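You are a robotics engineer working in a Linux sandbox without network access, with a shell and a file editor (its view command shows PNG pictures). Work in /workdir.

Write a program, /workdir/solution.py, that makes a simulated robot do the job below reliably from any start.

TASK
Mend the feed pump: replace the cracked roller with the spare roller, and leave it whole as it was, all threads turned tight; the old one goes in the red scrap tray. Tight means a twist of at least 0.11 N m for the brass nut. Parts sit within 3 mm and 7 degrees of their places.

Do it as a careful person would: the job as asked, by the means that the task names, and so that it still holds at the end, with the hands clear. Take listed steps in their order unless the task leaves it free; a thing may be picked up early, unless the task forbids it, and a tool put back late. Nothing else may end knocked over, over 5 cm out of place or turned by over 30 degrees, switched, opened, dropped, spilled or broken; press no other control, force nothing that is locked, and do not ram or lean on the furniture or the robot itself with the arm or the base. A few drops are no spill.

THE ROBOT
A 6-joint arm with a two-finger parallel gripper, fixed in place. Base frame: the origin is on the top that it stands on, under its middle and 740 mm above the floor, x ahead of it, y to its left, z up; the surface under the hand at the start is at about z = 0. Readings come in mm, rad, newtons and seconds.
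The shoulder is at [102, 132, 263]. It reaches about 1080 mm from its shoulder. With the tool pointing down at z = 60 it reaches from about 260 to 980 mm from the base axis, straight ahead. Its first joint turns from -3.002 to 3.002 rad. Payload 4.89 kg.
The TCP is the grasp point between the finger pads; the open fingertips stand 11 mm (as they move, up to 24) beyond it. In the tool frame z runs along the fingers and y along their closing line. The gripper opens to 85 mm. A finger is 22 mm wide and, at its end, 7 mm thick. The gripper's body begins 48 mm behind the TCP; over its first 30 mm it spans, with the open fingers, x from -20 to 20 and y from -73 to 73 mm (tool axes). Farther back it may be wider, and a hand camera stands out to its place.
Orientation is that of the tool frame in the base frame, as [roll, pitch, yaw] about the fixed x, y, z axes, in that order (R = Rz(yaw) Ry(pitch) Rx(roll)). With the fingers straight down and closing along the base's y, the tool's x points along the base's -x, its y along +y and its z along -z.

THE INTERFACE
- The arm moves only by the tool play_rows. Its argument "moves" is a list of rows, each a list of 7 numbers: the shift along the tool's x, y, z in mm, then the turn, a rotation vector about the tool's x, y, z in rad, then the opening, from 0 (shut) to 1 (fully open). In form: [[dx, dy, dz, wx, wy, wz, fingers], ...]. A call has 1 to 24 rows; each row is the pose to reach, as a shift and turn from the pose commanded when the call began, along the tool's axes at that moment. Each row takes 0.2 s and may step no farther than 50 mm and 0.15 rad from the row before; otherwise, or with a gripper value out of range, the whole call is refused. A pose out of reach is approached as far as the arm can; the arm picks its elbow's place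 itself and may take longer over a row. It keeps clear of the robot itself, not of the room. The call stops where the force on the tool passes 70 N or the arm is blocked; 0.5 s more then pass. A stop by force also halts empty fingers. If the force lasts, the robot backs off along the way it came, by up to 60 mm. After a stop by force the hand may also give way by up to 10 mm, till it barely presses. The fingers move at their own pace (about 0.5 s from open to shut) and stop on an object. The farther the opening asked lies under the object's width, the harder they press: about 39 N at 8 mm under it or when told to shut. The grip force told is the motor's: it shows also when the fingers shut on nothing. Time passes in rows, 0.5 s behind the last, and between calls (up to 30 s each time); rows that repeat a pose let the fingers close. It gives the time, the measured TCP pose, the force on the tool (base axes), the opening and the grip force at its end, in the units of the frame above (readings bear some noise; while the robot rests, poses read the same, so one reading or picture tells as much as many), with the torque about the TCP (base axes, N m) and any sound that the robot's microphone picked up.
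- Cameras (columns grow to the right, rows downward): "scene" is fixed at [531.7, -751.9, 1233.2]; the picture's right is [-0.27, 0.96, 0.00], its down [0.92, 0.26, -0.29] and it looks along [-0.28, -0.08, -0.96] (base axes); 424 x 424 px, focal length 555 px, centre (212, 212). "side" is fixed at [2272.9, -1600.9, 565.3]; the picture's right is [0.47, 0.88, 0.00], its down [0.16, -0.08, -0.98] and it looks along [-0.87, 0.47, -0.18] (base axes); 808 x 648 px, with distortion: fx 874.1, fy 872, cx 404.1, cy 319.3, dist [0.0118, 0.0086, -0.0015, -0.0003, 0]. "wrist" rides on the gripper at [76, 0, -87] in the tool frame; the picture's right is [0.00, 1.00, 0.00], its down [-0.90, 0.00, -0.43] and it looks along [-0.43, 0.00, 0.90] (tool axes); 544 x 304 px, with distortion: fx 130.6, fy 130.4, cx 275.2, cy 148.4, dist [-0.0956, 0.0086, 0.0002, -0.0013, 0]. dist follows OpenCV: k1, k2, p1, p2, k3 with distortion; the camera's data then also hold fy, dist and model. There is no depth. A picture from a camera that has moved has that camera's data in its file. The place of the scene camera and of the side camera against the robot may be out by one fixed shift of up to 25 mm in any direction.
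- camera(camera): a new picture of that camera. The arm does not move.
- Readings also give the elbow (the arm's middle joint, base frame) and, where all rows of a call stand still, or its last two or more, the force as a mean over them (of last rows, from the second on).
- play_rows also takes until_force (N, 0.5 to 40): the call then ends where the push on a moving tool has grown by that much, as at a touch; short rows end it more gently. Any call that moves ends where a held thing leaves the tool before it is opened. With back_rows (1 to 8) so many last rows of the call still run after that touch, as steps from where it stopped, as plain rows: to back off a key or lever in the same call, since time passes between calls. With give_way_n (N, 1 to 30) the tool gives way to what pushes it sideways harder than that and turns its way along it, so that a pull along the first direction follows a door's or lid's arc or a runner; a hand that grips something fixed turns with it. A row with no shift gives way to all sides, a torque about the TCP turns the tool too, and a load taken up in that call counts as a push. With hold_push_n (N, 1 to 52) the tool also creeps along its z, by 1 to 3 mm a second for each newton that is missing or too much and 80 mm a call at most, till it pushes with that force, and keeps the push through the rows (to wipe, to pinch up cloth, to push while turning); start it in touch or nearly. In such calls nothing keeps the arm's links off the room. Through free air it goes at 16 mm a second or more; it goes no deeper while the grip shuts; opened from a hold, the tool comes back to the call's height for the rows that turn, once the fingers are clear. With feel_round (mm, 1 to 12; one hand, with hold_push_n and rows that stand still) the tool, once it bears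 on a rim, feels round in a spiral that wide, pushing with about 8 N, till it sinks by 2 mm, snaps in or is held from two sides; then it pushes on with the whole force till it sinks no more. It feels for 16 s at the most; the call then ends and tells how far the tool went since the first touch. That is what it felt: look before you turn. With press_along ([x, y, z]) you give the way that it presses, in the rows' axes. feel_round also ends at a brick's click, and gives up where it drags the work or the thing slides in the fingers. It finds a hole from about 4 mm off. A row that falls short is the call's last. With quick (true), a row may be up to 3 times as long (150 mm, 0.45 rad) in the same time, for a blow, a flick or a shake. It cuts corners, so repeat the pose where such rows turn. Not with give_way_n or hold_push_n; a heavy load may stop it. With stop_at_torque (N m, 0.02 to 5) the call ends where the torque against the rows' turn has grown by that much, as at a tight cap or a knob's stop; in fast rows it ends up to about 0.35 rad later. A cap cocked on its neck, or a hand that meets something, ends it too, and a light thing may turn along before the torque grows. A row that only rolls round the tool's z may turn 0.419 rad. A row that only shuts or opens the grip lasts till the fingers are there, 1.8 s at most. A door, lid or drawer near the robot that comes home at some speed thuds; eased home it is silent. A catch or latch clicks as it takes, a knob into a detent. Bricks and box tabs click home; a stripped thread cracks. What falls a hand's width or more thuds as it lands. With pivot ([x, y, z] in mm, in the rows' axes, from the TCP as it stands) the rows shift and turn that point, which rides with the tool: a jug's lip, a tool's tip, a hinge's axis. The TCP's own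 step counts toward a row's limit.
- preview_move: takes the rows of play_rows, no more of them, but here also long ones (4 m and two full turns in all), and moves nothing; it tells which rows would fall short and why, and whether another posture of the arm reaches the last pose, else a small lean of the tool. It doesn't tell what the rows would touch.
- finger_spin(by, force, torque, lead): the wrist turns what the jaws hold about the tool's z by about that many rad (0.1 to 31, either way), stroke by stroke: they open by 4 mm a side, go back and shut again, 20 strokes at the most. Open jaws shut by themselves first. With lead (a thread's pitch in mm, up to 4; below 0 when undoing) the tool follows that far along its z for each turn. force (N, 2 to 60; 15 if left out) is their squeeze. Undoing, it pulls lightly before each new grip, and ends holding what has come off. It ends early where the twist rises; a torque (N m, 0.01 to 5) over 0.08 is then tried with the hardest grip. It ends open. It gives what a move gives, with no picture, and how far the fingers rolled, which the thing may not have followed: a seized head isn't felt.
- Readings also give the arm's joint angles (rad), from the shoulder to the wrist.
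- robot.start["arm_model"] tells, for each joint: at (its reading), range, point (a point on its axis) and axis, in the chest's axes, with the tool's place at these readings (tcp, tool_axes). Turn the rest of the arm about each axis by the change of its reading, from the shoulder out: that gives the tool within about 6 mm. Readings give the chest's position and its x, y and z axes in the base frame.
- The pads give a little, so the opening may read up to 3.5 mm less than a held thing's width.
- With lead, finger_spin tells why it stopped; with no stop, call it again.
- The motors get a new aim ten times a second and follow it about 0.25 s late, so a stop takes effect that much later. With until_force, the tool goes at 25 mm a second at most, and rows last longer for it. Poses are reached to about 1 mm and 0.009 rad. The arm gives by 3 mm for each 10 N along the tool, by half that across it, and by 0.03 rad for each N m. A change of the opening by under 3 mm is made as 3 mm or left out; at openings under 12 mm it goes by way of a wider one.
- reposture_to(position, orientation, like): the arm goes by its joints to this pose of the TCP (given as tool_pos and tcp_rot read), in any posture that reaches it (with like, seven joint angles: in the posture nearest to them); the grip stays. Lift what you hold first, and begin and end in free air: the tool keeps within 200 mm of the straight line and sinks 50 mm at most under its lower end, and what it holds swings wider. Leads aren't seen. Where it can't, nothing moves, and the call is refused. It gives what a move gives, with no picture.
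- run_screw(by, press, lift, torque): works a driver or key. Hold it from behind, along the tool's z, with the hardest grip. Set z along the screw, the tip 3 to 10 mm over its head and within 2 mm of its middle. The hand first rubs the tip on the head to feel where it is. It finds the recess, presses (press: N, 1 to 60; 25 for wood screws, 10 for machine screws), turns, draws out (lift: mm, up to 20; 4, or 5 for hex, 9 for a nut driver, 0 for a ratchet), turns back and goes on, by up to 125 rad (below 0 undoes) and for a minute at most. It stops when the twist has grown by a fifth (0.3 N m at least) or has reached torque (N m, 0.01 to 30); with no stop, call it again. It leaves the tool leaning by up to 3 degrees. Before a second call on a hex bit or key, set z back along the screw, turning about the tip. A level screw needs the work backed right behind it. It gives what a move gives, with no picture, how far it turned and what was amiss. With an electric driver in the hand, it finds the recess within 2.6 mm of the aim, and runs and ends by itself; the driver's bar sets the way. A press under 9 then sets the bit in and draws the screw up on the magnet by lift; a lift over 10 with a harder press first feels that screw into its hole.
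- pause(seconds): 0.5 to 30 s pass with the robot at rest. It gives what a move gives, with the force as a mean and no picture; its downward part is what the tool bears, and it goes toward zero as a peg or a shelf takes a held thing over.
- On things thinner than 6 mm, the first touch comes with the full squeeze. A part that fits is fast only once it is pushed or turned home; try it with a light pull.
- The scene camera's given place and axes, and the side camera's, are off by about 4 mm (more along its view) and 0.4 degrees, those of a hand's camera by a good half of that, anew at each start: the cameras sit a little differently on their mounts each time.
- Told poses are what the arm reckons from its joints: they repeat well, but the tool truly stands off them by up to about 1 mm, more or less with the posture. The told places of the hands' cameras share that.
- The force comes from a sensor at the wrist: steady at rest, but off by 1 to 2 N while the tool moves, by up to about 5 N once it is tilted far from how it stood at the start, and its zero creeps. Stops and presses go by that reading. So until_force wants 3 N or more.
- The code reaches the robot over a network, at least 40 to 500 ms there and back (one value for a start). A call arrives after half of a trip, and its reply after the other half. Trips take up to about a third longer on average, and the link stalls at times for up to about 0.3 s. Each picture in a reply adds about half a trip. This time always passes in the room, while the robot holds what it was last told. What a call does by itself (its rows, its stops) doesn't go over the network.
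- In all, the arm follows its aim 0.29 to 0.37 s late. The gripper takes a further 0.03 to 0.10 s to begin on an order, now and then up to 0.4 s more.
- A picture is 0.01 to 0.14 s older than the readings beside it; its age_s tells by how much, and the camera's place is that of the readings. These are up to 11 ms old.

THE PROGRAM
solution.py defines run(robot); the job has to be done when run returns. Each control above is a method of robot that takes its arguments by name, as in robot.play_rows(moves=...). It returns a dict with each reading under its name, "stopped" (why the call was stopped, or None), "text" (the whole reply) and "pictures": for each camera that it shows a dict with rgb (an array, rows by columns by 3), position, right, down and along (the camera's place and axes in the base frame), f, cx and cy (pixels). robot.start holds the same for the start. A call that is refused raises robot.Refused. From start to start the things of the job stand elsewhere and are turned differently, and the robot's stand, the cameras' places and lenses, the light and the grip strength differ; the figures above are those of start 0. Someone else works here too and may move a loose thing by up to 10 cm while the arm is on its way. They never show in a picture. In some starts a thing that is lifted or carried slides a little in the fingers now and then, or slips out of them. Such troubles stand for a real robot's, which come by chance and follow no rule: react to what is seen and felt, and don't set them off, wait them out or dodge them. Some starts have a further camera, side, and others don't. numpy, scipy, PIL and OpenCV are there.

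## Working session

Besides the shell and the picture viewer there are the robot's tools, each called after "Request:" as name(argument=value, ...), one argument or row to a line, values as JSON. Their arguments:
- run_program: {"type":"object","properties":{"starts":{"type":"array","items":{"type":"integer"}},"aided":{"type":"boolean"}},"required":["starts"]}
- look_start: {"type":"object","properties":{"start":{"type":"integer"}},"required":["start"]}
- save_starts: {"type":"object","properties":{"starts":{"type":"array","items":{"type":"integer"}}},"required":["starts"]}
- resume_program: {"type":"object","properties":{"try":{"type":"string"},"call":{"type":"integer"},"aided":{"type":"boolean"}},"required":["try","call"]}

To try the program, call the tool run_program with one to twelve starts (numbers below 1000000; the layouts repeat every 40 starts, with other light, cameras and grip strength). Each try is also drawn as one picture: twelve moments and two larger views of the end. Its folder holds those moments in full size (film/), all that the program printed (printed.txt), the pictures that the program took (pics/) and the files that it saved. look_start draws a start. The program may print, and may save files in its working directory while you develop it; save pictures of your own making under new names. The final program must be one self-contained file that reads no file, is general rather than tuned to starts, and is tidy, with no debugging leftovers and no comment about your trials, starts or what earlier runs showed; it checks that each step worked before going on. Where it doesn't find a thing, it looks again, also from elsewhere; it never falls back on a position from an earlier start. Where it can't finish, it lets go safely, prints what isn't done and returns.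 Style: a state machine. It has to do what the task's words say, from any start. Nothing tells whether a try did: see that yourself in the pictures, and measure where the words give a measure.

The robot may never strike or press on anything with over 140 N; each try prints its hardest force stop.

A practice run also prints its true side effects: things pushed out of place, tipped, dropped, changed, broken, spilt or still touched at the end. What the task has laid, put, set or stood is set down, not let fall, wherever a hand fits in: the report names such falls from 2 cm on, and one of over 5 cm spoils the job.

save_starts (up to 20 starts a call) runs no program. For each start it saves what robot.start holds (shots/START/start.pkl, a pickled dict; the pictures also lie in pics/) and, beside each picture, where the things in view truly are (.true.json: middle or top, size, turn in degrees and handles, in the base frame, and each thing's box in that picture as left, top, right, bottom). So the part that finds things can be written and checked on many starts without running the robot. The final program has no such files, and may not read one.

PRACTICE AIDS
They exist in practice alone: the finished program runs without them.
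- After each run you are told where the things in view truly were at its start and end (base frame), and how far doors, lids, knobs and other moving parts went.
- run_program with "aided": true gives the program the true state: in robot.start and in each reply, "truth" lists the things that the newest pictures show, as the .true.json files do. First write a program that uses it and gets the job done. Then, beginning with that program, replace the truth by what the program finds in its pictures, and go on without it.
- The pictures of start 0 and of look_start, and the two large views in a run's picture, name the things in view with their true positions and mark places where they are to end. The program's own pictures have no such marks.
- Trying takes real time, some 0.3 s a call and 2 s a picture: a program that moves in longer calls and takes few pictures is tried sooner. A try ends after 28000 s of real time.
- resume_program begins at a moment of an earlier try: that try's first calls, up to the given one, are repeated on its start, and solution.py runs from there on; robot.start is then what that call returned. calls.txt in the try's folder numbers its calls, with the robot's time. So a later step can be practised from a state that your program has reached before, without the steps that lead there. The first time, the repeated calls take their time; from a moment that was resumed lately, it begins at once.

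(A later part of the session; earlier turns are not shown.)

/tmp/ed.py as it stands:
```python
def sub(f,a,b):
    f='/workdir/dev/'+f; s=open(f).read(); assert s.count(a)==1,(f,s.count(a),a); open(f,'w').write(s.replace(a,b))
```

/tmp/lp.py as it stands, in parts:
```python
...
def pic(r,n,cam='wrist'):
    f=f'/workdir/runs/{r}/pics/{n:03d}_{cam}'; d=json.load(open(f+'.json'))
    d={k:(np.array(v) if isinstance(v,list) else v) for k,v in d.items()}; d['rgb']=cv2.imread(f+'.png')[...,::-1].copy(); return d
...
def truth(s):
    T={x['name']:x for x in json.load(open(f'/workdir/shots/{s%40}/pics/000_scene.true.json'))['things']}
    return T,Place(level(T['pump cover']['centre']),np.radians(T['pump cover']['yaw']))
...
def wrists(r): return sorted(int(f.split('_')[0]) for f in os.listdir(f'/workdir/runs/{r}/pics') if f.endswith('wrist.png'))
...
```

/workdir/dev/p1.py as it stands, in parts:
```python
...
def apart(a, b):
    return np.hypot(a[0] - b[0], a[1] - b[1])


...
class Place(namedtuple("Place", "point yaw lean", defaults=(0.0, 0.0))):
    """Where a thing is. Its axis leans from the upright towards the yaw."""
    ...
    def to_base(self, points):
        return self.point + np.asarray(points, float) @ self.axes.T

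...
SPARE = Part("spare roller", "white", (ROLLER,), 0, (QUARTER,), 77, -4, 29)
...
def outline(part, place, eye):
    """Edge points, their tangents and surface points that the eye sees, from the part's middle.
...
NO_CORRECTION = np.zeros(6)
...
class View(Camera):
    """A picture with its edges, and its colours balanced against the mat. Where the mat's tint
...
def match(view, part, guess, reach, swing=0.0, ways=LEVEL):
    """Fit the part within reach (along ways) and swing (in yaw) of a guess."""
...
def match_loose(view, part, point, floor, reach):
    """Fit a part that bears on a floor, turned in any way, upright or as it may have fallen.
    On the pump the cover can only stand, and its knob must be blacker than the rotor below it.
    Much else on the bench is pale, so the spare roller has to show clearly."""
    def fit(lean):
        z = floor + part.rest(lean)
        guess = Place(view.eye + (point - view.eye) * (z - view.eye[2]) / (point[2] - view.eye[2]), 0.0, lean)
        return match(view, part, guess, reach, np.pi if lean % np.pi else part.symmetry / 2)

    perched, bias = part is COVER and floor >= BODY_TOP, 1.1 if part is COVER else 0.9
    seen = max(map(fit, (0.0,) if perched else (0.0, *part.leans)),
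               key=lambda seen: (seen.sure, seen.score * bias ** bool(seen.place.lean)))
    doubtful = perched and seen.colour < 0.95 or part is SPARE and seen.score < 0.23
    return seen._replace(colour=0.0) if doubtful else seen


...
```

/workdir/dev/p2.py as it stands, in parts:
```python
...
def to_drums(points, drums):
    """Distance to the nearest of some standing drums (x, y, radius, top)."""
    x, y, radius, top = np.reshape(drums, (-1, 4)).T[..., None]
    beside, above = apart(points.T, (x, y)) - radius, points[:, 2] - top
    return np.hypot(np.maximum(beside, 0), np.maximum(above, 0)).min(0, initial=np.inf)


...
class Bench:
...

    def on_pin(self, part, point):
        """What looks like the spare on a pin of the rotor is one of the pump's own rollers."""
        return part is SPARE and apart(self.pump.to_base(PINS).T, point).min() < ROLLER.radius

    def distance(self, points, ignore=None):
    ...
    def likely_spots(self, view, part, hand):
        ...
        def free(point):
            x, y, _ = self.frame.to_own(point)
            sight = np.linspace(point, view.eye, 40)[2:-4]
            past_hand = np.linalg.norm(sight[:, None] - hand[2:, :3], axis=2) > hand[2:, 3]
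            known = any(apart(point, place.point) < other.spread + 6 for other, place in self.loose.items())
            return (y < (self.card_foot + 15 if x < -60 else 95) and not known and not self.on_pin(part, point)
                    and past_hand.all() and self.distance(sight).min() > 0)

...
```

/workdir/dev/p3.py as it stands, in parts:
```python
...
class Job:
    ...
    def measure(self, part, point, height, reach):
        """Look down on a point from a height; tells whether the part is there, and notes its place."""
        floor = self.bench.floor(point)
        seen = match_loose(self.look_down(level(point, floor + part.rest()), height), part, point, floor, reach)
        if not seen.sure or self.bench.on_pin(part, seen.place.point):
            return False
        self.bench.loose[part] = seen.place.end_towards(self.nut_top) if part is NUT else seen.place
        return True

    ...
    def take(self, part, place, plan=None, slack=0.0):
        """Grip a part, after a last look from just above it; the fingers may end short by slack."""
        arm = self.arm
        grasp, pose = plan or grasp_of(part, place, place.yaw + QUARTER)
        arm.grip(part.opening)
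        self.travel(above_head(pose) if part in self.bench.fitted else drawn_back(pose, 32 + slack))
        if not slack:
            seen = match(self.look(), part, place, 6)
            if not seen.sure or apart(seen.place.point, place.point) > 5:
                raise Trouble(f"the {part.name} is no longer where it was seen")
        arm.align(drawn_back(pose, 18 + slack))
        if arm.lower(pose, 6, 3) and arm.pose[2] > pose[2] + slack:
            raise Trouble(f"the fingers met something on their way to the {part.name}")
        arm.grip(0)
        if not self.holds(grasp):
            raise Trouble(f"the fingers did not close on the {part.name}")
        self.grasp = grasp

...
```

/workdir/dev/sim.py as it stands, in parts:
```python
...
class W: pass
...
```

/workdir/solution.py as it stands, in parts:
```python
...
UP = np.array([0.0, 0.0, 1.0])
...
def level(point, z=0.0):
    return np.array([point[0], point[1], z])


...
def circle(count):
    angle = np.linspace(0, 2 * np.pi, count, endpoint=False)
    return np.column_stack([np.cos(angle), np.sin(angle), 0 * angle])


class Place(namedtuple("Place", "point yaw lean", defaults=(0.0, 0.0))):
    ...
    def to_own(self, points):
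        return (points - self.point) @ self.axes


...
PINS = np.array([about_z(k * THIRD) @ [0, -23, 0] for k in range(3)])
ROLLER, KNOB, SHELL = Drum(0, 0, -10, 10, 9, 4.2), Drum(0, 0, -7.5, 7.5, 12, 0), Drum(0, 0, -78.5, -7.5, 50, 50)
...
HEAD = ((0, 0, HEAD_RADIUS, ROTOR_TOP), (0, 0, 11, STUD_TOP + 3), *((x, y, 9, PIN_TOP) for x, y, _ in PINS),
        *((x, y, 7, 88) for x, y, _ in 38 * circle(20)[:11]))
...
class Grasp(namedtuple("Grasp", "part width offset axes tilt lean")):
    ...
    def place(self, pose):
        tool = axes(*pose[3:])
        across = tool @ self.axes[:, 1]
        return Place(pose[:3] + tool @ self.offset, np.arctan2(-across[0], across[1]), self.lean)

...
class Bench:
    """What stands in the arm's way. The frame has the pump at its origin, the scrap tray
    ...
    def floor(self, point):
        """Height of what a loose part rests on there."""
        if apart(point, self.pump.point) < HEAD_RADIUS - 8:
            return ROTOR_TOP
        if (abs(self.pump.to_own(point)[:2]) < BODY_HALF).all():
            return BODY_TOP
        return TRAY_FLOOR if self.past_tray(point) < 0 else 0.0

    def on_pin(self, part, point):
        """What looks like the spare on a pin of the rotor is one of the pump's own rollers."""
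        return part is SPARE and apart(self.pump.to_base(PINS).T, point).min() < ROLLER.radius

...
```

```bash
cd /workdir; python3 - <<'E'
exec(open('/tmp/ed.py').read())
sub('p1.py','''    Much else on the bench is pale, so the spare roller has to show clearly."""''',
'''    Much else on the bench is pale, so the spare has to show clearly, in shadow by its outline."""''')
sub('p1.py','''    doubtful = perched and seen.colour < 0.95 or part is SPARE and seen.score < 0.23
    return seen._replace(colour=0.0) if doubtful else seen
''','''    faint = seen.score < 0.23 and seen.edge < (0.38 if seen.place.lean else 0.25)
    return seen._replace(colour=0.0) if perched and seen.colour < 0.95 or part is SPARE and faint else seen
''')
sub('p3.py','''            if not seen.sure or apart(seen.place.point, place.point) > 5:''','''            if seen.score < 0.07 or apart(seen.place.point, place.point) > 5:''')
E
sh dev/build.sh final; cat > /tmp/q.py <<'E'
exec(open('/tmp/lp.py').read())
bad=0;cnt=0
for r in sorted(os.listdir('runs')):
    if not r.startswith(('029','019')): continue
    s=int(r.split('start')[1]); T,F=truth(s); W=wrists(r); tint=View(pic(r,W[1])).mat_tint; t=np.array(T['spare roller']['centre'],float)
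    prev=None
    for n in W[2:]:
        p=pic(r,n); e=p['position']
        if n>215 or e[2]>230 or apart(e,t)>82 or apart(e,F.point)<45 or 14<n<150: continue
        v=View(p,NO_CORRECTION,tint); y=match(v,SPARE,Place(t),8)
        if apart(y.place.point,t)>6 or y.edge<.15: continue
        x=match_loose(v,SPARE,t+[2,-2,0],0,8); cnt+=1
        if not x.sure or x.place.lean or apart(x.place.point,t)>6: print('miss',r,n,x)
print(cnt,'true looks')
r='029_start2033'; tint=View(pic(r,5)).mat_tint; T,F=truth(33); B=Bench(F); B.tray=F.to_base([270,-5,0])
for n,pt,reach in ((12,[239.6,-1083.6,14],12),(218,[185,-789,77],12),(218,[204,-744,70],12),(230,[194,-787,77],8),(245,[189,-786,77],8),(218,[185,-749,77],8),(207,[313,-692,10],8)):
    v=View(pic(r,n),NO_CORRECTION,tint); pt=np.array(pt,float); x=match_loose(v,SPARE,pt,B.floor(pt),reach); print(n,pt,x.sure,B.on_pin(SPARE,x.place.point),round(x.edge,2))
E
timeout 500 python3 /tmp/q.py; OMP_NUM_THREADS=1 python3 dev/sim.py '[0,15,17,30,33]' 0 '[0]' v; awk 'length>120' solution.py
```

```text
1406 /tmp/final.py
68 true looks
12 [  239.6 -1083.6    14. ] False False 0.24
218 [ 185. -789.   77.] False False 0.22
218 [ 204. -744.   70.] True False 0.41
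230 [ 194. -787.   77.] False False 0.19
245 [ 189. -786.   77.] False False 0.21
218 [ 185. -749.   77.] True True 0.63
207 [ 313. -692.   10.] True False 0.52
0/0 ok  3s cov,-300,-40 bra,-80,-120 ret,40,-120 cra,260,-19 ARM 8 HAND 13  
15/0 ok  3s cov,220,-180 bra,100,-100 ret,-160,-40 cra,260,-19 ARM 21 HAND 13  
17/0 ok  6s cov,-300,-40 bra,-140,-40 ret,-100,-120 cra,260,-19 Gspa,0.8,0.35 ARM 15 HAND 12  
30/0 ok  4s cov,-300,-40 bra,-140,-40 ret,-120,-120 cra,260,-19 Gspa,0.3,-0.35 spa,-40,-140 ARM 15 HAND 13  
33/0 ok  10s cov,-300,-40 bra,-140,-40 ret,-100,-120 cra,260,-19 Gspa,0.0,0.5 spa,-180,-100 ARM 17 HAND 10  
```

```bash
cd /workdir; python3 - <<'E'
exec(open('/tmp/ed.py').read())
sub('p2.py','''    def on_pin(self, part, point):
        """What looks like the spare on a pin of the rotor is one of the pump's own rollers."""
        return part is SPARE and apart(self.pump.to_base(PINS).T, point).min() < ROLLER.radius
''','''    def mistaken(self, part, point):
        """The pump's own rollers and the tube's track are as white as the spare."""
        return part is SPARE and to_drums(level(self.pump.to_own(point))[None], HEAD[2:])[0] < 1
''')
sub('p2.py','not self.on_pin(part, point)','not self.mistaken(part, point)')
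sub('p3.py','self.bench.on_pin(part, seen.place.point)','self.bench.mistaken(part, seen.place.point)')
E
sh dev/build.sh final; cat > /tmp/q.py <<'E'
exec(open('/tmp/lp.py').read())
r='029_start2033'; tint=View(pic(r,5)).mat_tint; T,F=truth(33); B=Bench(F); B.tray=F.to_base([270,-5,0]); B.fitted=set()
v=View(pic(r,218),NO_CORRECTION,tint)
for a in circle(16):
    pt=F.to_base(38*a+70*UP); x=match_loose(v,SPARE,pt,B.floor(pt),12); print(F.to_own(x.place.point).round(),x.sure,B.mistaken(SPARE,x.place.point),round(x.edge,2),round(x.score,2))
print(B.mistaken(SPARE,np.array([313,-692,10.])),B.mistaken(SPARE,F.to_base([13,-18,76])))
E
python3 /tmp/q.py;  OMP_NUM_THREADS=1 python3 dev/sim.py '[0,33]' 0 '[0]' v; awk 'length>120' solution.py
```

```text
1406 /tmp/final.py
[38. 12. 63.] False True 0.29 0.0
[24. 21. 63.] False True 0.3 0.0
[20. 17. 64.] True True 0.33 0.32
[20. 25. 63.] False True 0.3 0.0
[12. 42. 64.] False True 0.11 0.0
[-27.  24.  63.] False True 0.26 0.0
[-23.  16.  64.] True True 0.35 0.34
[-24.  16.  64.] True True 0.32 0.31
[-28.  13.  64.] False True 0.16 0.0
[-29. -24.  64.] False False 0.17 0.0
[-18. -35.  63.] False False 0.33 0.0
[ -6. -39.  63.] True False 0.4 0.16
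[ -3. -39.  63.] False False 0.37 0.0
[ 24. -30.  63.] False False 0.22 0.0
[ 29. -21.  63.] False False 0.16 0.0
[ 36. -15.  63.] False False 0.19 0.0
False False
0/0 ok  3s cov,-300,-40 bra,-80,-120 ret,40,-120 cra,260,-19 ARM 8 HAND 13  
33/0 ok  10s cov,-300,-40 bra,-140,-40 ret,-100,-120 cra,260,-19 Gspa,0.0,0.5 spa,-180,-100 ARM 17 HAND 10  
```

```bash
cd /workdir; python3 - <<'E'
exec(open('/tmp/ed.py').read())
sub('p2.py','''        """The pump's own rollers and the tube's track are as white as the spare."""
        return part is SPARE and to_drums(level(self.pump.to_own(point))[None], HEAD[2:])[0] < 1
''','''        """The pump's own rollers, the tube's track and the head's rim are as pale as the spare."""
        return part is SPARE and to_drums(self.pump.to_own(point)[None], HEAD)[0] < 1
''')
E
sh dev/build.sh final; python3 /tmp/q.py | grep -c "True False"; python3 /tmp/q.py | tail -1; OMP_NUM_THREADS=1 python3 dev/sim.py '[0,33]' 0 '[0]' v; awk 'length>120' solution.py; diff <(cat dev/bak2/p1.py dev/bak2/p2.py dev/bak2/p3.py) solution.py; mkdir -p dev/bak3; cp dev/p?.py solution.py dev/bak3/
```

```text
1406 /tmp/final.py
0
False False
0/0 ok  3s cov,-300,-40 bra,-80,-120 ret,40,-120 cra,260,-19 ARM 8 HAND 13  
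33/0 ok  9s cov,-300,-40 bra,-140,-40 ret,-100,-120 cra,260,-19 Gspa,0.0,0.5 spa,-180,-100 ARM 17 HAND 10  
333c333,334
<     On the pump the cover can only stand, and its knob must be blacker than the rotor below it."""
---
>     On the pump the cover can only stand, and its knob must be blacker than the rotor below it.
>     Much else on the bench is pale, so the spare has to show clearly, in shadow by its outline."""
339,343c340,344
<     if part is COVER and floor >= BODY_TOP:
<         seen = fit(0.0)
<         return seen if seen.colour > 0.95 else seen._replace(colour=0.0)
<     bias = 1.1 if part is COVER else 0.9
<     return max(map(fit, (0.0, *part.leans)), key=lambda seen: (seen.sure, seen.score * bias ** bool(seen.place.lean)))
---
>     perched, bias = part is COVER and floor >= BODY_TOP, 1.1 if part is COVER else 0.9
>     seen = max(map(fit, (0.0,) if perched else (0.0, *part.leans)),
>                key=lambda seen: (seen.sure, seen.score * bias ** bool(seen.place.lean)))
>     faint = seen.score < 0.23 and seen.edge < (0.38 if seen.place.lean else 0.25)
>     return seen._replace(colour=0.0) if perched and seen.colour < 0.95 or part is SPARE and faint else seen
370a372,379
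> def specks(view, colour, points, radius):
>     """For each point of a map, how well it has the colour and edges in all directions round it."""
>     du, dv = np.gradient(lookup(view.light, view.project(points)))
>     uu, uv, vv = (mean_within(product, 1.5 * radius) for product in (du * du, du * dv, dv * dv))
>     weakest = np.sqrt(np.maximum((uu + vv) / 2 - np.hypot((uu - vv) / 2, uv), 0))
>     return radius * weakest * mean_within(view.colour_at(colour, points), radius)
> 
> 
731a741,744
>     def mistaken(self, part, point):
>         """The pump's own rollers, the tube's track and the head's rim are as pale as the spare."""
>         return part is SPARE and to_drums(self.pump.to_own(point)[None], HEAD)[0] < 1
> 
740,741c753,754
<                        to_sheet(own, -45, 378, (100, 0), (139, 264)),
<                        to_sheet(own, -45, 378, (139, 264), (296, 0)),
---
>                        to_sheet(own, -45, 378, (98, 0), (130, 264)),
>                        to_sheet(own, -45, 378, (130, 264), (296, 0)),
884,885c897,898
<             return (y < (self.card_foot + 15 if x < -60 else 95) and not known and past_hand.all()
<                     and self.distance(sight).min() > 0)
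---
>             return (y < (self.card_foot + 15 if x < -60 else 95) and not known and not self.mistaken(part, point)
>                     and past_hand.all() and self.distance(sight).min() > 0)
892,894c905,910
<             ground = mean_within(view.colour_at("mat", mat) + view.colour_at("red", mat), 14)
<             for points, weight in ((mat, ground), (grid(self.pump, BODY_HALF, BODY_TOP + 6 + height, 2), 0.6)):
<                 found += peaks(blobs(view, part.colour, points, *radii) * weight, points, 15, 0.05)
---
>             top = grid(self.pump, BODY_HALF, BODY_TOP + 6 + height, 2)
>             on_mat, on_top = (blobs(view, part.colour, points, *radii) for points in (mat, top))
>             on_mat *= mean_within(view.colour_at("mat", mat) + view.colour_at("red", mat), 14)
>             if part is SPARE:  # beside the mat the bench is as pale as the roller
>                 on_mat = np.maximum(on_mat, specks(view, part.colour, mat, radii[0]))
>             found += peaks(on_mat, mat, 15, 0.05) + peaks(0.6 * on_top, top, 15, 0.05)
1171,1173c1187,1190
<         if seen.sure:
<             self.bench.loose[part] = seen.place.end_towards(self.nut_top) if part is NUT else seen.place
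<         return seen.sure
---
>         if not seen.sure or self.bench.mistaken(part, seen.place.point):
>             return False
>         self.bench.loose[part] = seen.place.end_towards(self.nut_top) if part is NUT else seen.place
>         return True
1232c1249
<             if not seen.sure or apart(seen.place.point, place.point) > 5:
---
>             if seen.score < 0.07 or apart(seen.place.point, place.point) > 5:
```

Request:
run_program(
  starts=[2073,2070,2002,2004,2010,2012,2014,2019,2025,2027,2035,2039],
  aided=false,
)

```text
start 2073: the program ran to its end; ended at 617 s after 306 calls; force stops 0; side effects: none; picture: runs/030_start2073/film.png
truly, at the start (base frame, mm): spare roller middle [313.0, -692.0, 10.0], turned 46.0 degrees; pump roller middle [185.0, -749.0, 77.0], turned 0.0 degrees; pump roller middle [145.0, -749.0, 77.0], turned 0.0 degrees; roller retainer middle [165.0, -766.0, 95.0], turned 0.0 degrees; brass nut middle [165.0, -760.0, 110.0], turned 0.0 degrees; pump cover middle [165.0, -760.0, 98.0], turned 0.0 degrees; cracked roller middle [165.0, -783.0, 77.0], turned 0.0 degrees; red scrap tray inside top [435.0, -765.0, 4.0], turned 0.0 degrees; head plate middle [465.0, -345.0, 16.0], turned 180.0 degrees; thumb nut middle [397.0, -200.0, 8.0], turned 180.0 degrees; fermenter leaflet middle [330.0, -564.0, 133.0], turned 180.0 degrees; impeller middle [215.0, -172.0, 9.0], turned 180.0 degrees
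truly, at the end (base frame, mm): spare roller middle [166.0, -782.0, 77.0], turned 121.0 degrees; pump roller middle [185.0, -748.0, 77.0], turned 0.0 degrees; pump roller middle [146.0, -748.0, 77.0], turned 0.0 degrees; roller retainer middle [166.0, -765.0, 95.0], turned 0.0 degrees; brass nut middle [166.0, -759.0, 110.0], turned 85.0 degrees; pump cover middle [166.0, -759.0, 98.0], turned -1.0 degrees; cracked roller middle [424.0, -781.0, 14.0], turned -1.0 degrees; red scrap tray inside top [435.0, -765.0, 4.0], turned 0.0 degrees; feed pump middle [166.0, -765.0, 57.0], turned 0.0 degrees; fermenter leaflet middle [330.0, -564.0, 133.0], turned 180.0 degrees; scrap tray middle [435.0, -765.0, 11.0], turned 0.0 degrees; pump leaflet middle [-109.0, -568.0, 133.0], turned -1.0 degrees
The pump is mended.

start 2070: the program ran to its end; ended at 679 s after 328 calls; force stops 0; side effects: none; picture: runs/030_start2070/film.png
truly, at the start (base frame, mm): spare roller middle [103.0, -946.0, 10.0], turned -105.0 degrees; pump roller middle [185.0, -749.0, 77.0], turned 0.0 degrees; pump roller middle [145.0, -749.0, 77.0], turned 0.0 degrees; roller retainer middle [165.0, -766.0, 95.0], turned 0.0 degrees; brass nut middle [165.0, -760.0, 110.0], turned 0.0 degrees; pump cover middle [165.0, -760.0, 98.0], turned 0.0 degrees; cracked roller middle [165.0, -783.0, 77.0], turned 0.0 degrees; red scrap tray inside top [435.0, -765.0, 4.0], turned 0.0 degrees; fermenter leaflet middle [330.0, -564.0, 133.0], turned 180.0 degrees; head plate middle [465.0, -345.0, 16.0], turned 180.0 degrees; rotor leaflet middle [696.0, -620.0, 133.0], turned 90.0 degrees; thumb nut middle [397.0, -200.0, 8.0], turned 180.0 degrees
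truly, at the end (base frame, mm): spare roller middle [165.0, -783.0, 77.0], turned -75.0 degrees; pump roller middle [185.0, -749.0, 77.0], turned 0.0 degrees; pump roller middle [145.0, -749.0, 77.0], turned 0.0 degrees; roller retainer middle [165.0, -766.0, 95.0], turned 0.0 degrees; brass nut middle [165.0, -760.0, 110.0], turned 81.0 degrees; pump cover middle [165.0, -760.0, 98.0], turned 3.0 degrees; cracked roller middle [424.0, -780.0, 14.0], turned -1.0 degrees; red scrap tray inside top [435.0, -765.0, 4.0], turned 0.0 degrees; feed pump middle [165.0, -766.0, 57.0], turned 0.0 degrees; fermenter leaflet middle [330.0, -564.0, 133.0], turned 180.0 degrees; scrap tray middle [435.0, -765.0, 11.0], turned 0.0 degrees; pump leaflet middle [-125.0, -558.0, 133.0], turned 0.0 degrees
Could not unscrew the brass nut: the brass nut was lost (stopped in row 6: the held thing left the tool; the commanded pose is now the measured one)
Could not put the retainer back: the arm stopped on its way (stopped in row 1: the held thing left the tool; the commanded pose is now the measured one)
The pump is mended.

start 2002: the program ran to its end; ended at 532 s after 284 calls; force stops 0; side effects: none; picture: runs/030_start2002/film.png
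truly, at the start (base frame, mm): spare roller middle [64.0, -795.0, 10.0], turned 118.0 degrees; pump roller middle [285.0, -698.0, 77.0], turned 0.0 degrees; pump roller middle [245.0, -698.0, 77.0], turned 0.0 degrees; roller retainer middle [265.0, -715.0, 95.0], turned 0.0 degrees; brass nut middle [265.0, -710.0, 110.0], turned 0.0 degrees; pump cover middle [265.0, -710.0, 98.0], turned 0.0 degrees; cracked roller middle [265.0, -733.0, 77.0], turned 0.0 degrees; red scrap tray inside top [535.0, -715.0, 4.0], turned 0.0 degrees; pump leaflet middle [-28.0, -534.0, 133.0], turned 0.0 degrees; air sparger middle [126.0, -365.0, 71.0], turned 180.0 degrees; acidity probe middle [79.0, -364.0, 61.0], turned 180.0 degrees; stirrer shaft middle [55.0, -316.0, 72.0], turned -180.0 degrees; harvest tube middle [103.0, -316.0, 63.0], turned -180.0 degrees; exhaust condenser middle [7.0, -316.0, 54.0], turned -180.0 degrees; probe holder middle [55.0, -340.0, 18.0], turned -180.0 degrees; feed pump middle [265.0, -716.0, 57.0], turned 0.0 degrees
truly, at the end (base frame, mm): spare roller middle [265.0, -733.0, 77.0], turned 119.0 degrees; pump roller middle [284.0, -698.0, 77.0], turned 0.0 degrees; pump roller middle [245.0, -698.0, 77.0], turned 0.0 degrees; roller retainer middle [265.0, -716.0, 95.0], turned 0.0 degrees; brass nut middle [265.0, -710.0, 110.0], turned -134.0 degrees; pump cover middle [265.0, -710.0, 98.0], turned 0.0 degrees; cracked roller middle [524.0, -732.0, 14.0], turned 0.0 degrees; red scrap tray inside top [535.0, -715.0, 4.0], turned 0.0 degrees; feed pump middle [265.0, -716.0, 57.0], turned 0.0 degrees; fermenter leaflet middle [430.0, -513.0, 133.0], turned 180.0 degrees; scrap tray middle [535.0, -715.0, 11.0], turned 0.0 degrees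; pump leaflet middle [-28.0, -534.0, 133.0], turned 0.0 degrees
The pump is mended.

start 2004: the program ran to its end; ended at 588 s after 287 calls; force stops 0; side effects: none; picture: runs/030_start2004/film.png
truly, at the start (base frame, mm): spare roller middle [902.0, 107.0, 10.0], turned -76.0 degrees; pump roller middle [748.0, 185.0, 77.0], turned 90.0 degrees; pump roller middle [748.0, 145.0, 77.0], turned 90.0 degrees; roller retainer middle [766.0, 165.0, 95.0], turned 90.0 degrees; brass nut middle [760.0, 165.0, 110.0], turned 90.0 degrees; pump cover middle [760.0, 165.0, 98.0], turned 90.0 degrees; cracked roller middle [783.0, 165.0, 77.0], turned 90.0 degrees; red scrap tray inside top [765.0, 435.0, 4.0], turned 90.0 degrees; air sparger middle [415.0, 26.0, 71.0], turned -90.0 degrees; oxygen probe middle [414.0, -69.0, 61.0], turned -90.0 degrees; temperature probe middle [414.0, -117.0, 61.0], turned -90.0 degrees; acidity probe middle [414.0, -21.0, 61.0], turned -90.0 degrees; harvest tube middle [366.0, 3.0, 63.0], turned -90.0 degrees; stirrer shaft middle [366.0, -45.0, 72.0], turned -90.0 degrees; exhaust condenser middle [366.0, -93.0, 54.0], turned -90.0 degrees; pump leaflet middle [637.0, -134.0, 133.0], turned 86.0 degrees
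truly, at the end (base frame, mm): spare roller middle [783.0, 165.0, 77.0], turned -75.0 degrees; pump roller middle [748.0, 185.0, 77.0], turned 90.0 degrees; pump roller middle [748.0, 146.0, 77.0], turned 90.0 degrees; roller retainer middle [766.0, 166.0, 95.0], turned 90.0 degrees; brass nut middle [760.0, 165.0, 110.0], turned 168.0 degrees; pump cover middle [760.0, 165.0, 98.0], turned 89.0 degrees; cracked roller middle [778.0, 426.0, 14.0], turned 90.0 degrees; red scrap tray inside top [765.0, 435.0, 4.0], turned 90.0 degrees; feed pump middle [766.0, 165.0, 57.0], turned 90.0 degrees; fermenter leaflet middle [564.0, 330.0, 133.0], turned -90.0 degrees; scrap tray middle [765.0, 435.0, 11.0], turned 90.0 degrees; pump leaflet middle [637.0, -134.0, 133.0], turned 86.0 degrees
Could not take the cover off: the arm stopped on its way (stopped in row 4: the held thing left the tool; the commanded pose is now the measured one)
The pump is mended.

start 2010: the program ran to its end; ended at 616 s after 327 calls; force stops 0; side effects: none; picture: runs/030_start2010/film.png
truly, at the start (base frame, mm): spare roller middle [505.0, -659.0, 10.0], turned 170.0 degrees; pump roller middle [589.0, -469.0, 77.0], turned 45.0 degrees; pump roller middle [561.0, -497.0, 77.0], turned 45.0 degrees; roller retainer middle [587.0, -496.0, 95.0], turned 45.0 degrees; brass nut middle [583.0, -491.0, 110.0], turned 45.0 degrees; pump cover middle [583.0, -491.0, 98.0], turned 45.0 degrees; cracked roller middle [600.0, -508.0, 77.0], turned 45.0 degrees; red scrap tray inside top [778.0, -304.0, 4.0], turned 45.0 degrees; fermenter leaflet middle [561.0, -236.0, 133.0], turned -135.0 degrees; air sparger middle [241.0, -346.0, 71.0], turned -135.0 degrees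; harvest tube middle [190.0, -327.0, 63.0], turned -135.0 degrees; fermenter vessel middle [251.0, -173.0, 68.0], turned -135.0 degrees; acidity probe middle [207.0, -378.0, 61.0], turned -135.0 degrees; feed pump middle [588.0, -496.0, 57.0], turned 45.0 degrees; stirrer shaft middle [156.0, -361.0, 72.0], turned -135.0 degrees; oxygen probe middle [173.0, -412.0, 61.0], turned -135.0 degrees
truly, at the end (base frame, mm): spare roller middle [599.0, -507.0, 77.0], turned 170.0 degrees; pump roller middle [589.0, -469.0, 77.0], turned 45.0 degrees; pump roller middle [561.0, -496.0, 77.0], turned 45.0 degrees; roller retainer middle [588.0, -495.0, 95.0], turned 45.0 degrees; brass nut middle [583.0, -491.0, 110.0], turned 125.0 degrees; pump cover middle [583.0, -491.0, 98.0], turned 109.0 degrees; cracked roller middle [779.0, -321.0, 14.0], turned 25.0 degrees; red scrap tray inside top [778.0, -304.0, 4.0], turned 45.0 degrees; feed pump middle [587.0, -495.0, 57.0], turned 45.0 degrees; fermenter leaflet middle [561.0, -236.0, 133.0], turned -135.0 degrees; scrap tray middle [778.0, -304.0, 11.0], turned 45.0 degrees; pump leaflet middle [263.0, -600.0, 133.0], turned 46.0 degrees
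Could not take the cover off: the arm stopped on its way (stopped in row 3: the held thing left the tool; the commanded pose is now the measured one)
Could not lift the retainer off: the arm stopped on its way (stopped in row 2: the held thing left the tool; the commanded pose is now the measured one)
Could not press the cover home: the arm stopped on its way (stopped in row 3: the held thing left the tool; the commanded pose is now the measured one)
The pump is mended.

start 2012: the program ran to its end; ended at 552 s after 287 calls; force stops 0; side effects: none; picture: runs/030_start2012/film.png
truly, at the start (base frame, mm): spare roller middle [527.0, -608.0, 10.0], turned 114.0 degrees; pump roller middle [660.0, -399.0, 77.0], turned 45.0 degrees; pump roller middle [632.0, -427.0, 77.0], turned 45.0 degrees; roller retainer middle [658.0, -425.0, 95.0], turned 45.0 degrees; brass nut middle [654.0, -421.0, 110.0], turned 45.0 degrees; pump cover middle [654.0, -421.0, 98.0], turned 45.0 degrees; cracked roller middle [670.0, -437.0, 77.0], turned 45.0 degrees; red scrap tray inside top [848.0, -234.0, 4.0], turned 45.0 degrees; fermenter leaflet middle [632.0, -165.0, 133.0], turned -135.0 degrees; air sparger middle [312.0, -275.0, 71.0], turned -135.0 degrees; feed pump middle [658.0, -425.0, 57.0], turned 45.0 degrees; harvest tube middle [261.0, -257.0, 63.0], turned -135.0 degrees; acidity probe middle [278.0, -308.0, 61.0], turned -135.0 degrees; fermenter vessel middle [322.0, -103.0, 68.0], turned -135.0 degrees; oxygen probe middle [244.0, -342.0, 61.0], turned -135.0 degrees; probe holder middle [244.0, -308.0, 18.0], turned -135.0 degrees
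truly, at the end (base frame, mm): spare roller middle [670.0, -437.0, 77.0], turned 115.0 degrees; pump roller middle [660.0, -399.0, 77.0], turned 45.0 degrees; pump roller middle [632.0, -426.0, 77.0], turned 45.0 degrees; roller retainer middle [658.0, -425.0, 95.0], turned 45.0 degrees; brass nut middle [654.0, -421.0, 110.0], turned 136.0 degrees; pump cover middle [654.0, -421.0, 98.0], turned 45.0 degrees; cracked roller middle [851.0, -249.0, 14.0], turned 44.0 degrees; red scrap tray inside top [849.0, -234.0, 4.0], turned 45.0 degrees; feed pump middle [658.0, -425.0, 57.0], turned 45.0 degrees; fermenter leaflet middle [632.0, -165.0, 133.0], turned -135.0 degrees; scrap tray middle [849.0, -234.0, 11.0], turned 45.0 degrees; pump leaflet middle [325.0, -510.0, 133.0], turned 42.0 degrees
Could not press the cover home: the fingers did not close on the cover
The pump is mended.

start 2014: the program ran to its end; ended at 525 s after 272 calls; force stops 0; side effects: none; picture: runs/030_start2014/film.png
truly, at the start (base frame, mm): spare roller middle [345.0, -754.0, 10.0], turned -70.0 degrees; pump roller middle [185.0, -749.0, 77.0], turned 0.0 degrees; pump roller middle [145.0, -749.0, 77.0], turned 0.0 degrees; roller retainer middle [165.0, -766.0, 95.0], turned 0.0 degrees; brass nut middle [165.0, -760.0, 110.0], turned 0.0 degrees; pump cover middle [165.0, -760.0, 98.0], turned 0.0 degrees; cracked roller middle [165.0, -783.0, 77.0], turned 0.0 degrees; red scrap tray inside top [435.0, -765.0, 4.0], turned 0.0 degrees; fermenter leaflet middle [330.0, -564.0, 133.0], turned 180.0 degrees; head plate middle [465.0, -345.0, 16.0], turned 180.0 degrees; air sparger middle [26.0, -415.0, 71.0], turned 180.0 degrees; fermenter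 vessel middle [155.0, -300.0, 68.0], turned -180.0 degrees; scrap tray middle [435.0, -765.0, 11.0], turned 0.0 degrees; feed pump middle [165.0, -766.0, 57.0], turned 0.0 degrees; thumb nut middle [397.0, -200.0, 8.0], turned 180.0 degrees; rotor leaflet middle [696.0, -620.0, 133.0], turned 90.0 degrees
truly, at the end (base frame, mm): spare roller middle [165.0, -783.0, 77.0], turned -70.0 degrees; pump roller middle [184.0, -749.0, 77.0], turned 0.0 degrees; pump roller middle [145.0, -749.0, 77.0], turned 0.0 degrees; roller retainer middle [165.0, -765.0, 95.0], turned 0.0 degrees; brass nut middle [165.0, -760.0, 110.0], turned 81.0 degrees; pump cover middle [165.0, -760.0, 98.0], turned 1.0 degrees; cracked roller middle [422.0, -777.0, 14.0], turned -1.0 degrees; red scrap tray inside top [435.0, -765.0, 4.0], turned 0.0 degrees; feed pump middle [165.0, -766.0, 57.0], turned 0.0 degrees; fermenter leaflet middle [330.0, -564.0, 133.0], turned 180.0 degrees; scrap tray middle [435.0, -765.0, 11.0], turned 0.0 degrees; pump leaflet middle [-131.0, -588.0, 133.0], turned -1.0 degrees
The pump is mended.

start 2019: the program ran to its end; ended at 17 s after 22 calls; force stops 0; side effects: none; picture: runs/030_start2019/film.png
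truly, at the start (base frame, mm): spare roller middle [248.0, -780.0, 10.0], turned -24.0 degrees; pump roller middle [135.0, -749.0, 77.0], turned 0.0 degrees; pump roller middle [95.0, -749.0, 77.0], turned 0.0 degrees; roller retainer middle [115.0, -766.0, 95.0], turned 0.0 degrees; brass nut middle [115.0, -760.0, 110.0], turned 0.0 degrees; pump cover middle [115.0, -760.0, 98.0], turned 0.0 degrees; cracked roller middle [115.0, -783.0, 77.0], turned 0.0 degrees; red scrap tray inside top [385.0, -765.0, 4.0], turned 0.0 degrees; pump leaflet middle [-180.0, -626.0, 133.0], turned 0.0 degrees; temperature probe middle [-167.0, -414.0, 61.0], turned 180.0 degrees; feed pump middle [115.0, -766.0, 57.0], turned 0.0 degrees; oxygen probe middle [-119.0, -414.0, 61.0], turned 180.0 degrees; acidity probe middle [-71.0, -414.0, 61.0], turned 180.0 degrees; exhaust condenser middle [-143.0, -366.0, 54.0], turned -180.0 degrees; stirrer shaft middle [-95.0, -366.0, 72.0], turned -180.0 degrees; probe holder middle [-95.0, -390.0, 18.0], turned -180.0 degrees
truly, at the end (base frame, mm): spare roller middle [248.0, -780.0, 10.0], turned -24.0 degrees; pump roller middle [135.0, -749.0, 77.0], turned 0.0 degrees; pump roller middle [95.0, -749.0, 77.0], turned 0.0 degrees; roller retainer middle [115.0, -766.0, 95.0], turned 0.0 degrees; brass nut middle [115.0, -760.0, 110.0], turned 0.0 degrees; pump cover middle [115.0, -760.0, 98.0], turned 0.0 degrees; cracked roller middle [115.0, -783.0, 77.0], turned 0.0 degrees; red scrap tray inside top [385.0, -765.0, 4.0], turned 0.0 degrees; pump leaflet middle [-180.0, -626.0, 133.0], turned 0.0 degrees; temperature probe middle [-167.0, -414.0, 61.0], turned 180.0 degrees; feed pump middle [115.0, -766.0, 57.0], turned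 0.0 degrees; oxygen probe middle [-119.0, -414.0, 61.0], turned 180.0 degrees; acidity probe middle [-71.0, -414.0, 61.0], turned 180.0 degrees; exhaust condenser middle [-143.0, -366.0, 54.0], turned -180.0 degrees; stirrer shaft middle [-95.0, -366.0, 72.0], turned -180.0 degrees; probe holder middle [-95.0, -390.0, 18.0], turned -180.0 degrees
Could not find the pump, the tray and the spare roller: the arm fell short of its goal
Could not find the pump, the tray and the spare roller: the arm fell short of its goal
Could not find the pump, the tray and the spare roller: the arm fell short of its goal
Could not find the pump, the tray and the spare roller: the arm fell short of its goal
Could not find the pump, the tray and the spare roller: the arm fell short of its goal
Could not let go safely: the arm fell short of its goal
Not done: find the pump, the tray and the spare roller; measure the wrist camera's mount; take the cover off; unscrew the brass nut; lift the retainer off; put the cracked roller in the scrap tray; fit the spare roller; put the retainer back; screw the brass nut on tight; press the cover home; take the hand clear

start 2025: the program ran to its end; ended at 581 s after 280 calls; force stops 0; side effects: none; picture: runs/030_start2025/film.png
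truly, at the start (base frame, mm): spare roller middle [66.0, -804.0, 10.0], turned 179.0 degrees; pump roller middle [185.0, -749.0, 77.0], turned 0.0 degrees; pump roller middle [145.0, -749.0, 77.0], turned 0.0 degrees; roller retainer middle [165.0, -766.0, 95.0], turned 0.0 degrees; brass nut middle [165.0, -760.0, 110.0], turned 0.0 degrees; pump cover middle [165.0, -760.0, 98.0], turned 0.0 degrees; cracked roller middle [165.0, -783.0, 77.0], turned 0.0 degrees; red scrap tray inside top [435.0, -765.0, 4.0], turned 0.0 degrees; air sparger middle [26.0, -415.0, 71.0], turned 180.0 degrees; harvest tube middle [3.0, -366.0, 63.0], turned -180.0 degrees; acidity probe middle [-21.0, -414.0, 61.0], turned 180.0 degrees; stirrer shaft middle [-45.0, -366.0, 72.0], turned -180.0 degrees; fermenter vessel middle [155.0, -300.0, 68.0], turned -180.0 degrees; fermenter leaflet middle [330.0, -564.0, 133.0], turned 180.0 degrees; oxygen probe middle [-69.0, -414.0, 61.0], turned 180.0 degrees; exhaust condenser middle [-93.0, -366.0, 54.0], turned -180.0 degrees
truly, at the end (base frame, mm): spare roller middle [166.0, -783.0, 77.0], turned 105.0 degrees; pump roller middle [185.0, -749.0, 77.0], turned 0.0 degrees; pump roller middle [146.0, -748.0, 77.0], turned 0.0 degrees; roller retainer middle [166.0, -766.0, 95.0], turned 0.0 degrees; brass nut middle [165.0, -760.0, 110.0], turned 90.0 degrees; pump cover middle [165.0, -760.0, 98.0], turned 0.0 degrees; cracked roller middle [423.0, -782.0, 14.0], turned -1.0 degrees; red scrap tray inside top [435.0, -765.0, 4.0], turned 0.0 degrees; feed pump middle [165.0, -766.0, 57.0], turned 0.0 degrees; fermenter leaflet middle [330.0, -564.0, 133.0], turned 180.0 degrees; scrap tray middle [435.0, -765.0, 11.0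], turned 0.0 degrees; pump leaflet middle [-128.0, -564.0, 133.0], turned 1.0 degrees
The pump is mended.

start 2027: the program ran to its end; ended at 628 s after 292 calls; force stops 0; side effects: none; picture: runs/030_start2027/film.png
truly, at the start (base frame, mm): spare roller middle [57.0, -782.0, 10.0], turned -14.0 degrees; pump roller middle [185.0, -749.0, 77.0], turned 0.0 degrees; pump roller middle [145.0, -749.0, 77.0], turned 0.0 degrees; roller retainer middle [165.0, -766.0, 95.0], turned 0.0 degrees; brass nut middle [165.0, -760.0, 110.0], turned 0.0 degrees; pump cover middle [165.0, -760.0, 98.0], turned 0.0 degrees; cracked roller middle [165.0, -783.0, 77.0], turned 0.0 degrees; red scrap tray inside top [435.0, -765.0, 4.0], turned 0.0 degrees; thumb nut middle [397.0, -200.0, 8.0], turned 180.0 degrees
truly, at the end (base frame, mm): spare roller middle [165.0, -783.0, 77.0], turned -74.0 degrees; pump roller middle [185.0, -749.0, 77.0], turned 0.0 degrees; pump roller middle [145.0, -748.0, 77.0], turned 0.0 degrees; roller retainer middle [166.0, -766.0, 95.0], turned 0.0 degrees; brass nut middle [165.0, -760.0, 110.0], turned 84.0 degrees; pump cover middle [165.0, -760.0, 98.0], turned -8.0 degrees; cracked roller middle [425.0, -780.0, 14.0], turned 0.0 degrees; red scrap tray inside top [435.0, -765.0, 4.0], turned 0.0 degrees; feed pump middle [165.0, -766.0, 57.0], turned 0.0 degrees; fermenter leaflet middle [330.0, -564.0, 133.0], turned 180.0 degrees; scrap tray middle [435.0, -765.0, 11.0], turned 0.0 degrees; pump leaflet middle [-131.0, -592.0, 133.0], turned -1.0 degrees
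Could not take the cover off: the arm stopped on its way (stopped in row 4: the held thing left the tool; the commanded pose is now the measured one)
The pump is mended.

start 2035: the program ran to its end; ended at 581 s after 283 calls; force stops 0; side effects: none; picture: runs/030_start2035/film.png
truly, at the start (base frame, mm): spare roller middle [614.0, -412.0, 10.0], turned 82.0 degrees; pump roller middle [731.0, -328.0, 77.0], turned 45.0 degrees; pump roller middle [703.0, -356.0, 77.0], turned 45.0 degrees; roller retainer middle [729.0, -354.0, 95.0], turned 45.0 degrees; brass nut middle [725.0, -350.0, 110.0], turned 45.0 degrees; pump cover middle [725.0, -350.0, 98.0], turned 45.0 degrees; cracked roller middle [741.0, -366.0, 77.0], turned 45.0 degrees; red scrap tray inside top [919.0, -163.0, 4.0], turned 45.0 degrees; temperature probe middle [281.0, -305.0, 61.0], turned -135.0 degrees; pump leaflet middle [396.0, -411.0, 133.0], turned 45.0 degrees; oxygen probe middle [315.0, -271.0, 61.0], turned -135.0 degrees; exhaust condenser middle [264.0, -254.0, 54.0], turned -135.0 degrees; stirrer shaft middle [298.0, -220.0, 72.0], turned -135.0 degrees; acidity probe middle [349.0, -237.0, 61.0], turned -135.0 degrees; harvest tube middle [332.0, -186.0, 63.0], turned -135.0 degrees; air sparger middle [383.0, -204.0, 71.0], turned -135.0 degrees
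truly, at the end (base frame, mm): spare roller middle [741.0, -366.0, 77.0], turned 113.0 degrees; pump roller middle [731.0, -328.0, 77.0], turned 45.0 degrees; pump roller middle [703.0, -356.0, 77.0], turned 45.0 degrees; roller retainer middle [729.0, -354.0, 95.0], turned 45.0 degrees; brass nut middle [725.0, -350.0, 110.0], turned 133.0 degrees; pump cover middle [725.0, -350.0, 98.0], turned 48.0 degrees; cracked roller middle [923.0, -182.0, 14.0], turned 45.0 degrees; red scrap tray inside top [919.0, -163.0, 4.0], turned 45.0 degrees; feed pump middle [729.0, -354.0, 57.0], turned 45.0 degrees; fermenter leaflet middle [703.0, -95.0, 133.0], turned -135.0 degrees; scrap tray middle [919.0, -163.0, 11.0], turned 45.0 degrees; pump leaflet middle [396.0, -411.0, 133.0], turned 45.0 degrees
The pump is mended.

start 2039: the program ran to its end; ended at 516 s after 274 calls; force stops 0; side effects: none; picture: runs/030_start2039/film.png
truly, at the start (base frame, mm): spare roller middle [33.0, -891.0, 10.0], turned 122.0 degrees; pump roller middle [185.0, -749.0, 77.0], turned 0.0 degrees; pump roller middle [145.0, -749.0, 77.0], turned 0.0 degrees; roller retainer middle [165.0, -766.0, 95.0], turned 0.0 degrees; brass nut middle [165.0, -760.0, 110.0], turned 0.0 degrees; pump cover middle [165.0, -760.0, 98.0], turned 0.0 degrees; cracked roller middle [165.0, -783.0, 77.0], turned 0.0 degrees; red scrap tray inside top [435.0, -765.0, 4.0], turned 0.0 degrees; fermenter leaflet middle [330.0, -564.0, 133.0], turned 180.0 degrees; head plate middle [465.0, -345.0, 16.0], turned 180.0 degrees; fermenter vessel middle [155.0, -300.0, 68.0], turned -180.0 degrees; air sparger middle [26.0, -415.0, 71.0], turned 180.0 degrees; thumb nut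 middle [397.0, -200.0, 8.0], turned 180.0 degrees; scrap tray middle [435.0, -765.0, 11.0], turned 0.0 degrees; rotor leaflet middle [696.0, -620.0, 133.0], turned 90.0 degrees
truly, at the end (base frame, mm): spare roller middle [164.0, -783.0, 77.0], turned 123.0 degrees; pump roller middle [184.0, -748.0, 77.0], turned 0.0 degrees; pump roller middle [145.0, -749.0, 77.0], turned 0.0 degrees; roller retainer middle [165.0, -766.0, 95.0], turned 0.0 degrees; brass nut middle [165.0, -760.0, 110.0], turned 89.0 degrees; pump cover middle [165.0, -760.0, 98.0], turned 0.0 degrees; cracked roller middle [424.0, -781.0, 14.0], turned -1.0 degrees; red scrap tray inside top [435.0, -765.0, 4.0], turned 0.0 degrees; feed pump middle [165.0, -766.0, 57.0], turned 0.0 degrees; fermenter leaflet middle [330.0, -564.0, 133.0], turned 180.0 degrees; scrap tray middle [435.0, -765.0, 11.0], turned 0.0 degrees; pump leaflet middle [-116.0, -564.0, 133.0], turned -5.0 degrees
The pump is mended.
```

```bash
cd /workdir; cat runs/030_start2019/calls.txt; for f in runs/030_start2019/pics/*.json; do echo $f; head -c 230 $f; echo; done
```

```text
1 1.3 s play_rows
2 1.3 s camera
3 2.4 s play_rows
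4 3.3 s play_rows
5 4.3 s play_rows
6 4.4 s camera
7 5.4 s play_rows
8 6.3 s play_rows
9 7.3 s play_rows
10 7.4 s camera
11 8.4 s play_rows
12 9.3 s play_rows
13 10.3 s play_rows
14 10.4 s camera
15 11.4 s play_rows
16 12.3 s play_rows
17 13.3 s play_rows
18 13.4 s camera
19 14.4 s play_rows
20 15.2 s play_rows
21 16.1 s play_rows
22 16.9 s play_rows
runs/030_start2019/pics/000_scene.json
{"position": [497.7, -344.3, 731.6], "right": [-0.8, 0.6, 0.0], "down": [0.4097, 0.5464, -0.7305], "along": [-0.4383, -0.5844, -0.6829], "f": 426.1, "cx": 212.0, "cy": 212.0, "age_s": 0.092}
runs/030_start2019/pics/000_side.json
{"position": [804.0, -1273.3, 374.0], "right": [0.6044, 0.7967, 0.0], "down": [0.2053, -0.1558, -0.9662], "along": [-0.7698, 0.584, -0.2577], "f": 874.1, "cx": 404.1, "cy": 319.3, "fy": 872.0, "dist": [0.0118, 0.0086, -0.0015, -0.
runs/030_start2019/pics/000_wrist.json
{"position": [-282.6, -747.4, 335.5], "right": [-0.0008, 1.0, -0.0006], "down": [0.9028, 0.001, 0.4299], "along": [0.4299, -0.0002, -0.9028], "f": 130.6, "cx": 275.2, "cy": 148.4, "fy": 130.4, "dist": [-0.0956, 0.0086, 0.0002, -0.
runs/030_start2019/pics/002_scene.json
{"position": [497.7, -344.3, 731.6], "right": [-0.8, 0.6, 0.0], "down": [0.4097, 0.5464, -0.7305], "along": [-0.4383, -0.5844, -0.6829], "f": 426.1, "cx": 212.0, "cy": 212.0, "age_s": 0.094}
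runs/030_start2019/pics/006_scene.json
{"position": [497.7, -344.3, 731.6], "right": [-0.8, 0.6, 0.0], "down": [0.4097, 0.5464, -0.7305], "along": [-0.4383, -0.5844, -0.6829], "f": 426.1, "cx": 212.0, "cy": 212.0, "age_s": 0.077}
runs/030_start2019/pics/010_scene.json
{"position": [497.7, -344.3, 731.6], "right": [-0.8, 0.6, 0.0], "down": [0.4097, 0.5464, -0.7305], "along": [-0.4383, -0.5844, -0.6829], "f": 426.1, "cx": 212.0, "cy": 212.0, "age_s": 0.104}
runs/030_start2019/pics/014_scene.json
{"position": [497.7, -344.3, 731.6], "right": [-0.8, 0.6, 0.0], "down": [0.4097, 0.5464, -0.7305], "along": [-0.4383, -0.5844, -0.6829], "f": 426.1, "cx": 212.0, "cy": 212.0, "age_s": 0.081}
runs/030_start2019/pics/018_scene.json
{"position": [497.7, -344.3, 731.6], "right": [-0.8, 0.6, 0.0], "down": [0.4097, 0.5464, -0.7305], "along": [-0.4383, -0.5844, -0.6829], "f": 426.1, "cx": 212.0, "cy": 212.0, "age_s": 0.085}
```

View /workdir/runs/030_start2019/film.png

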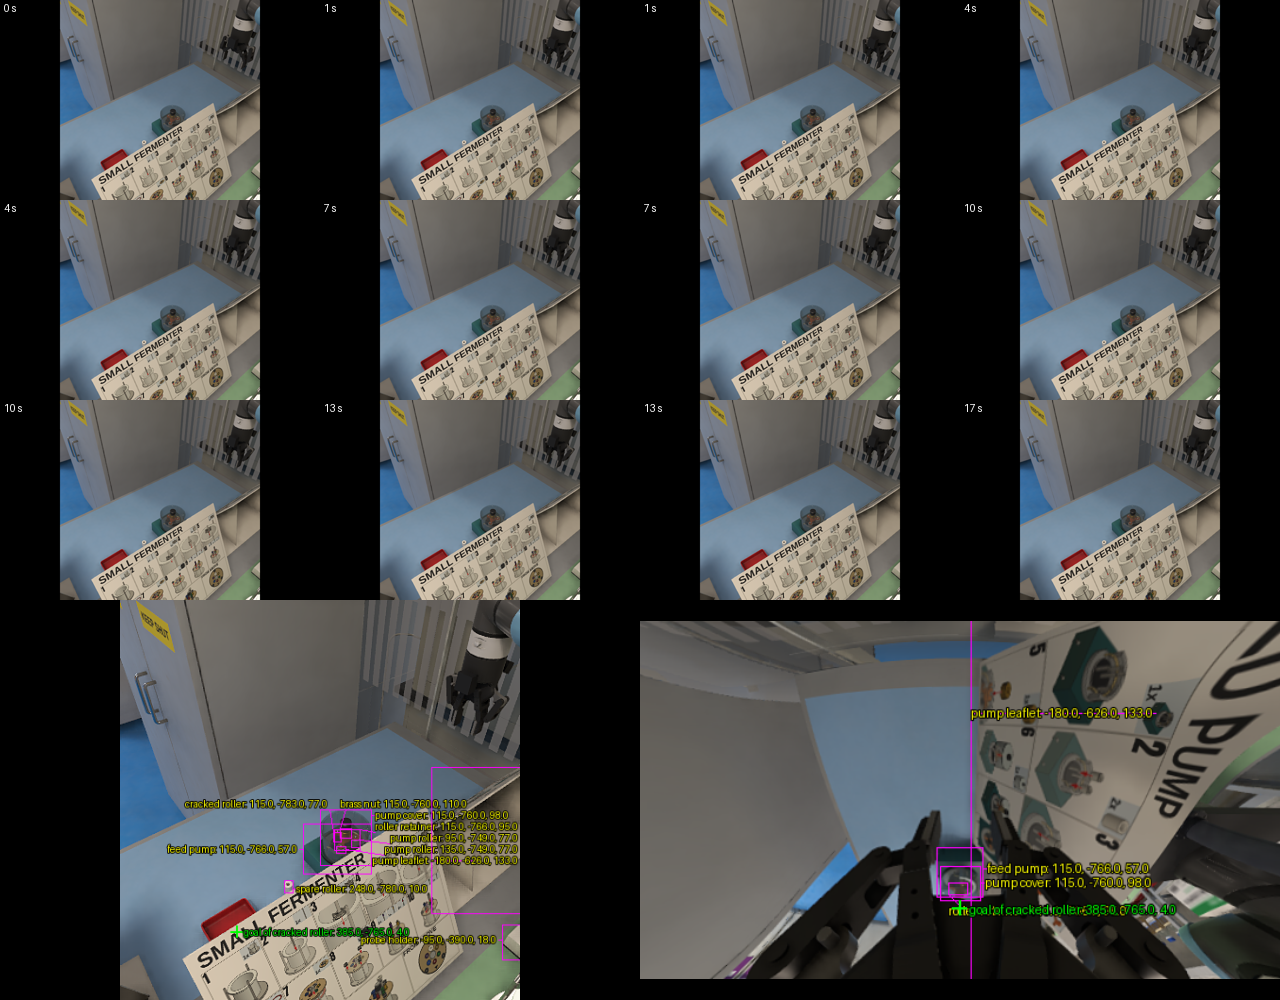

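Request:
save_starts(
  starts=[2019],
)

```text
shots/2019: start.pkl, pics/000_scene.true.json, pics/000_wrist.true.json, pics/000_side.true.json
```

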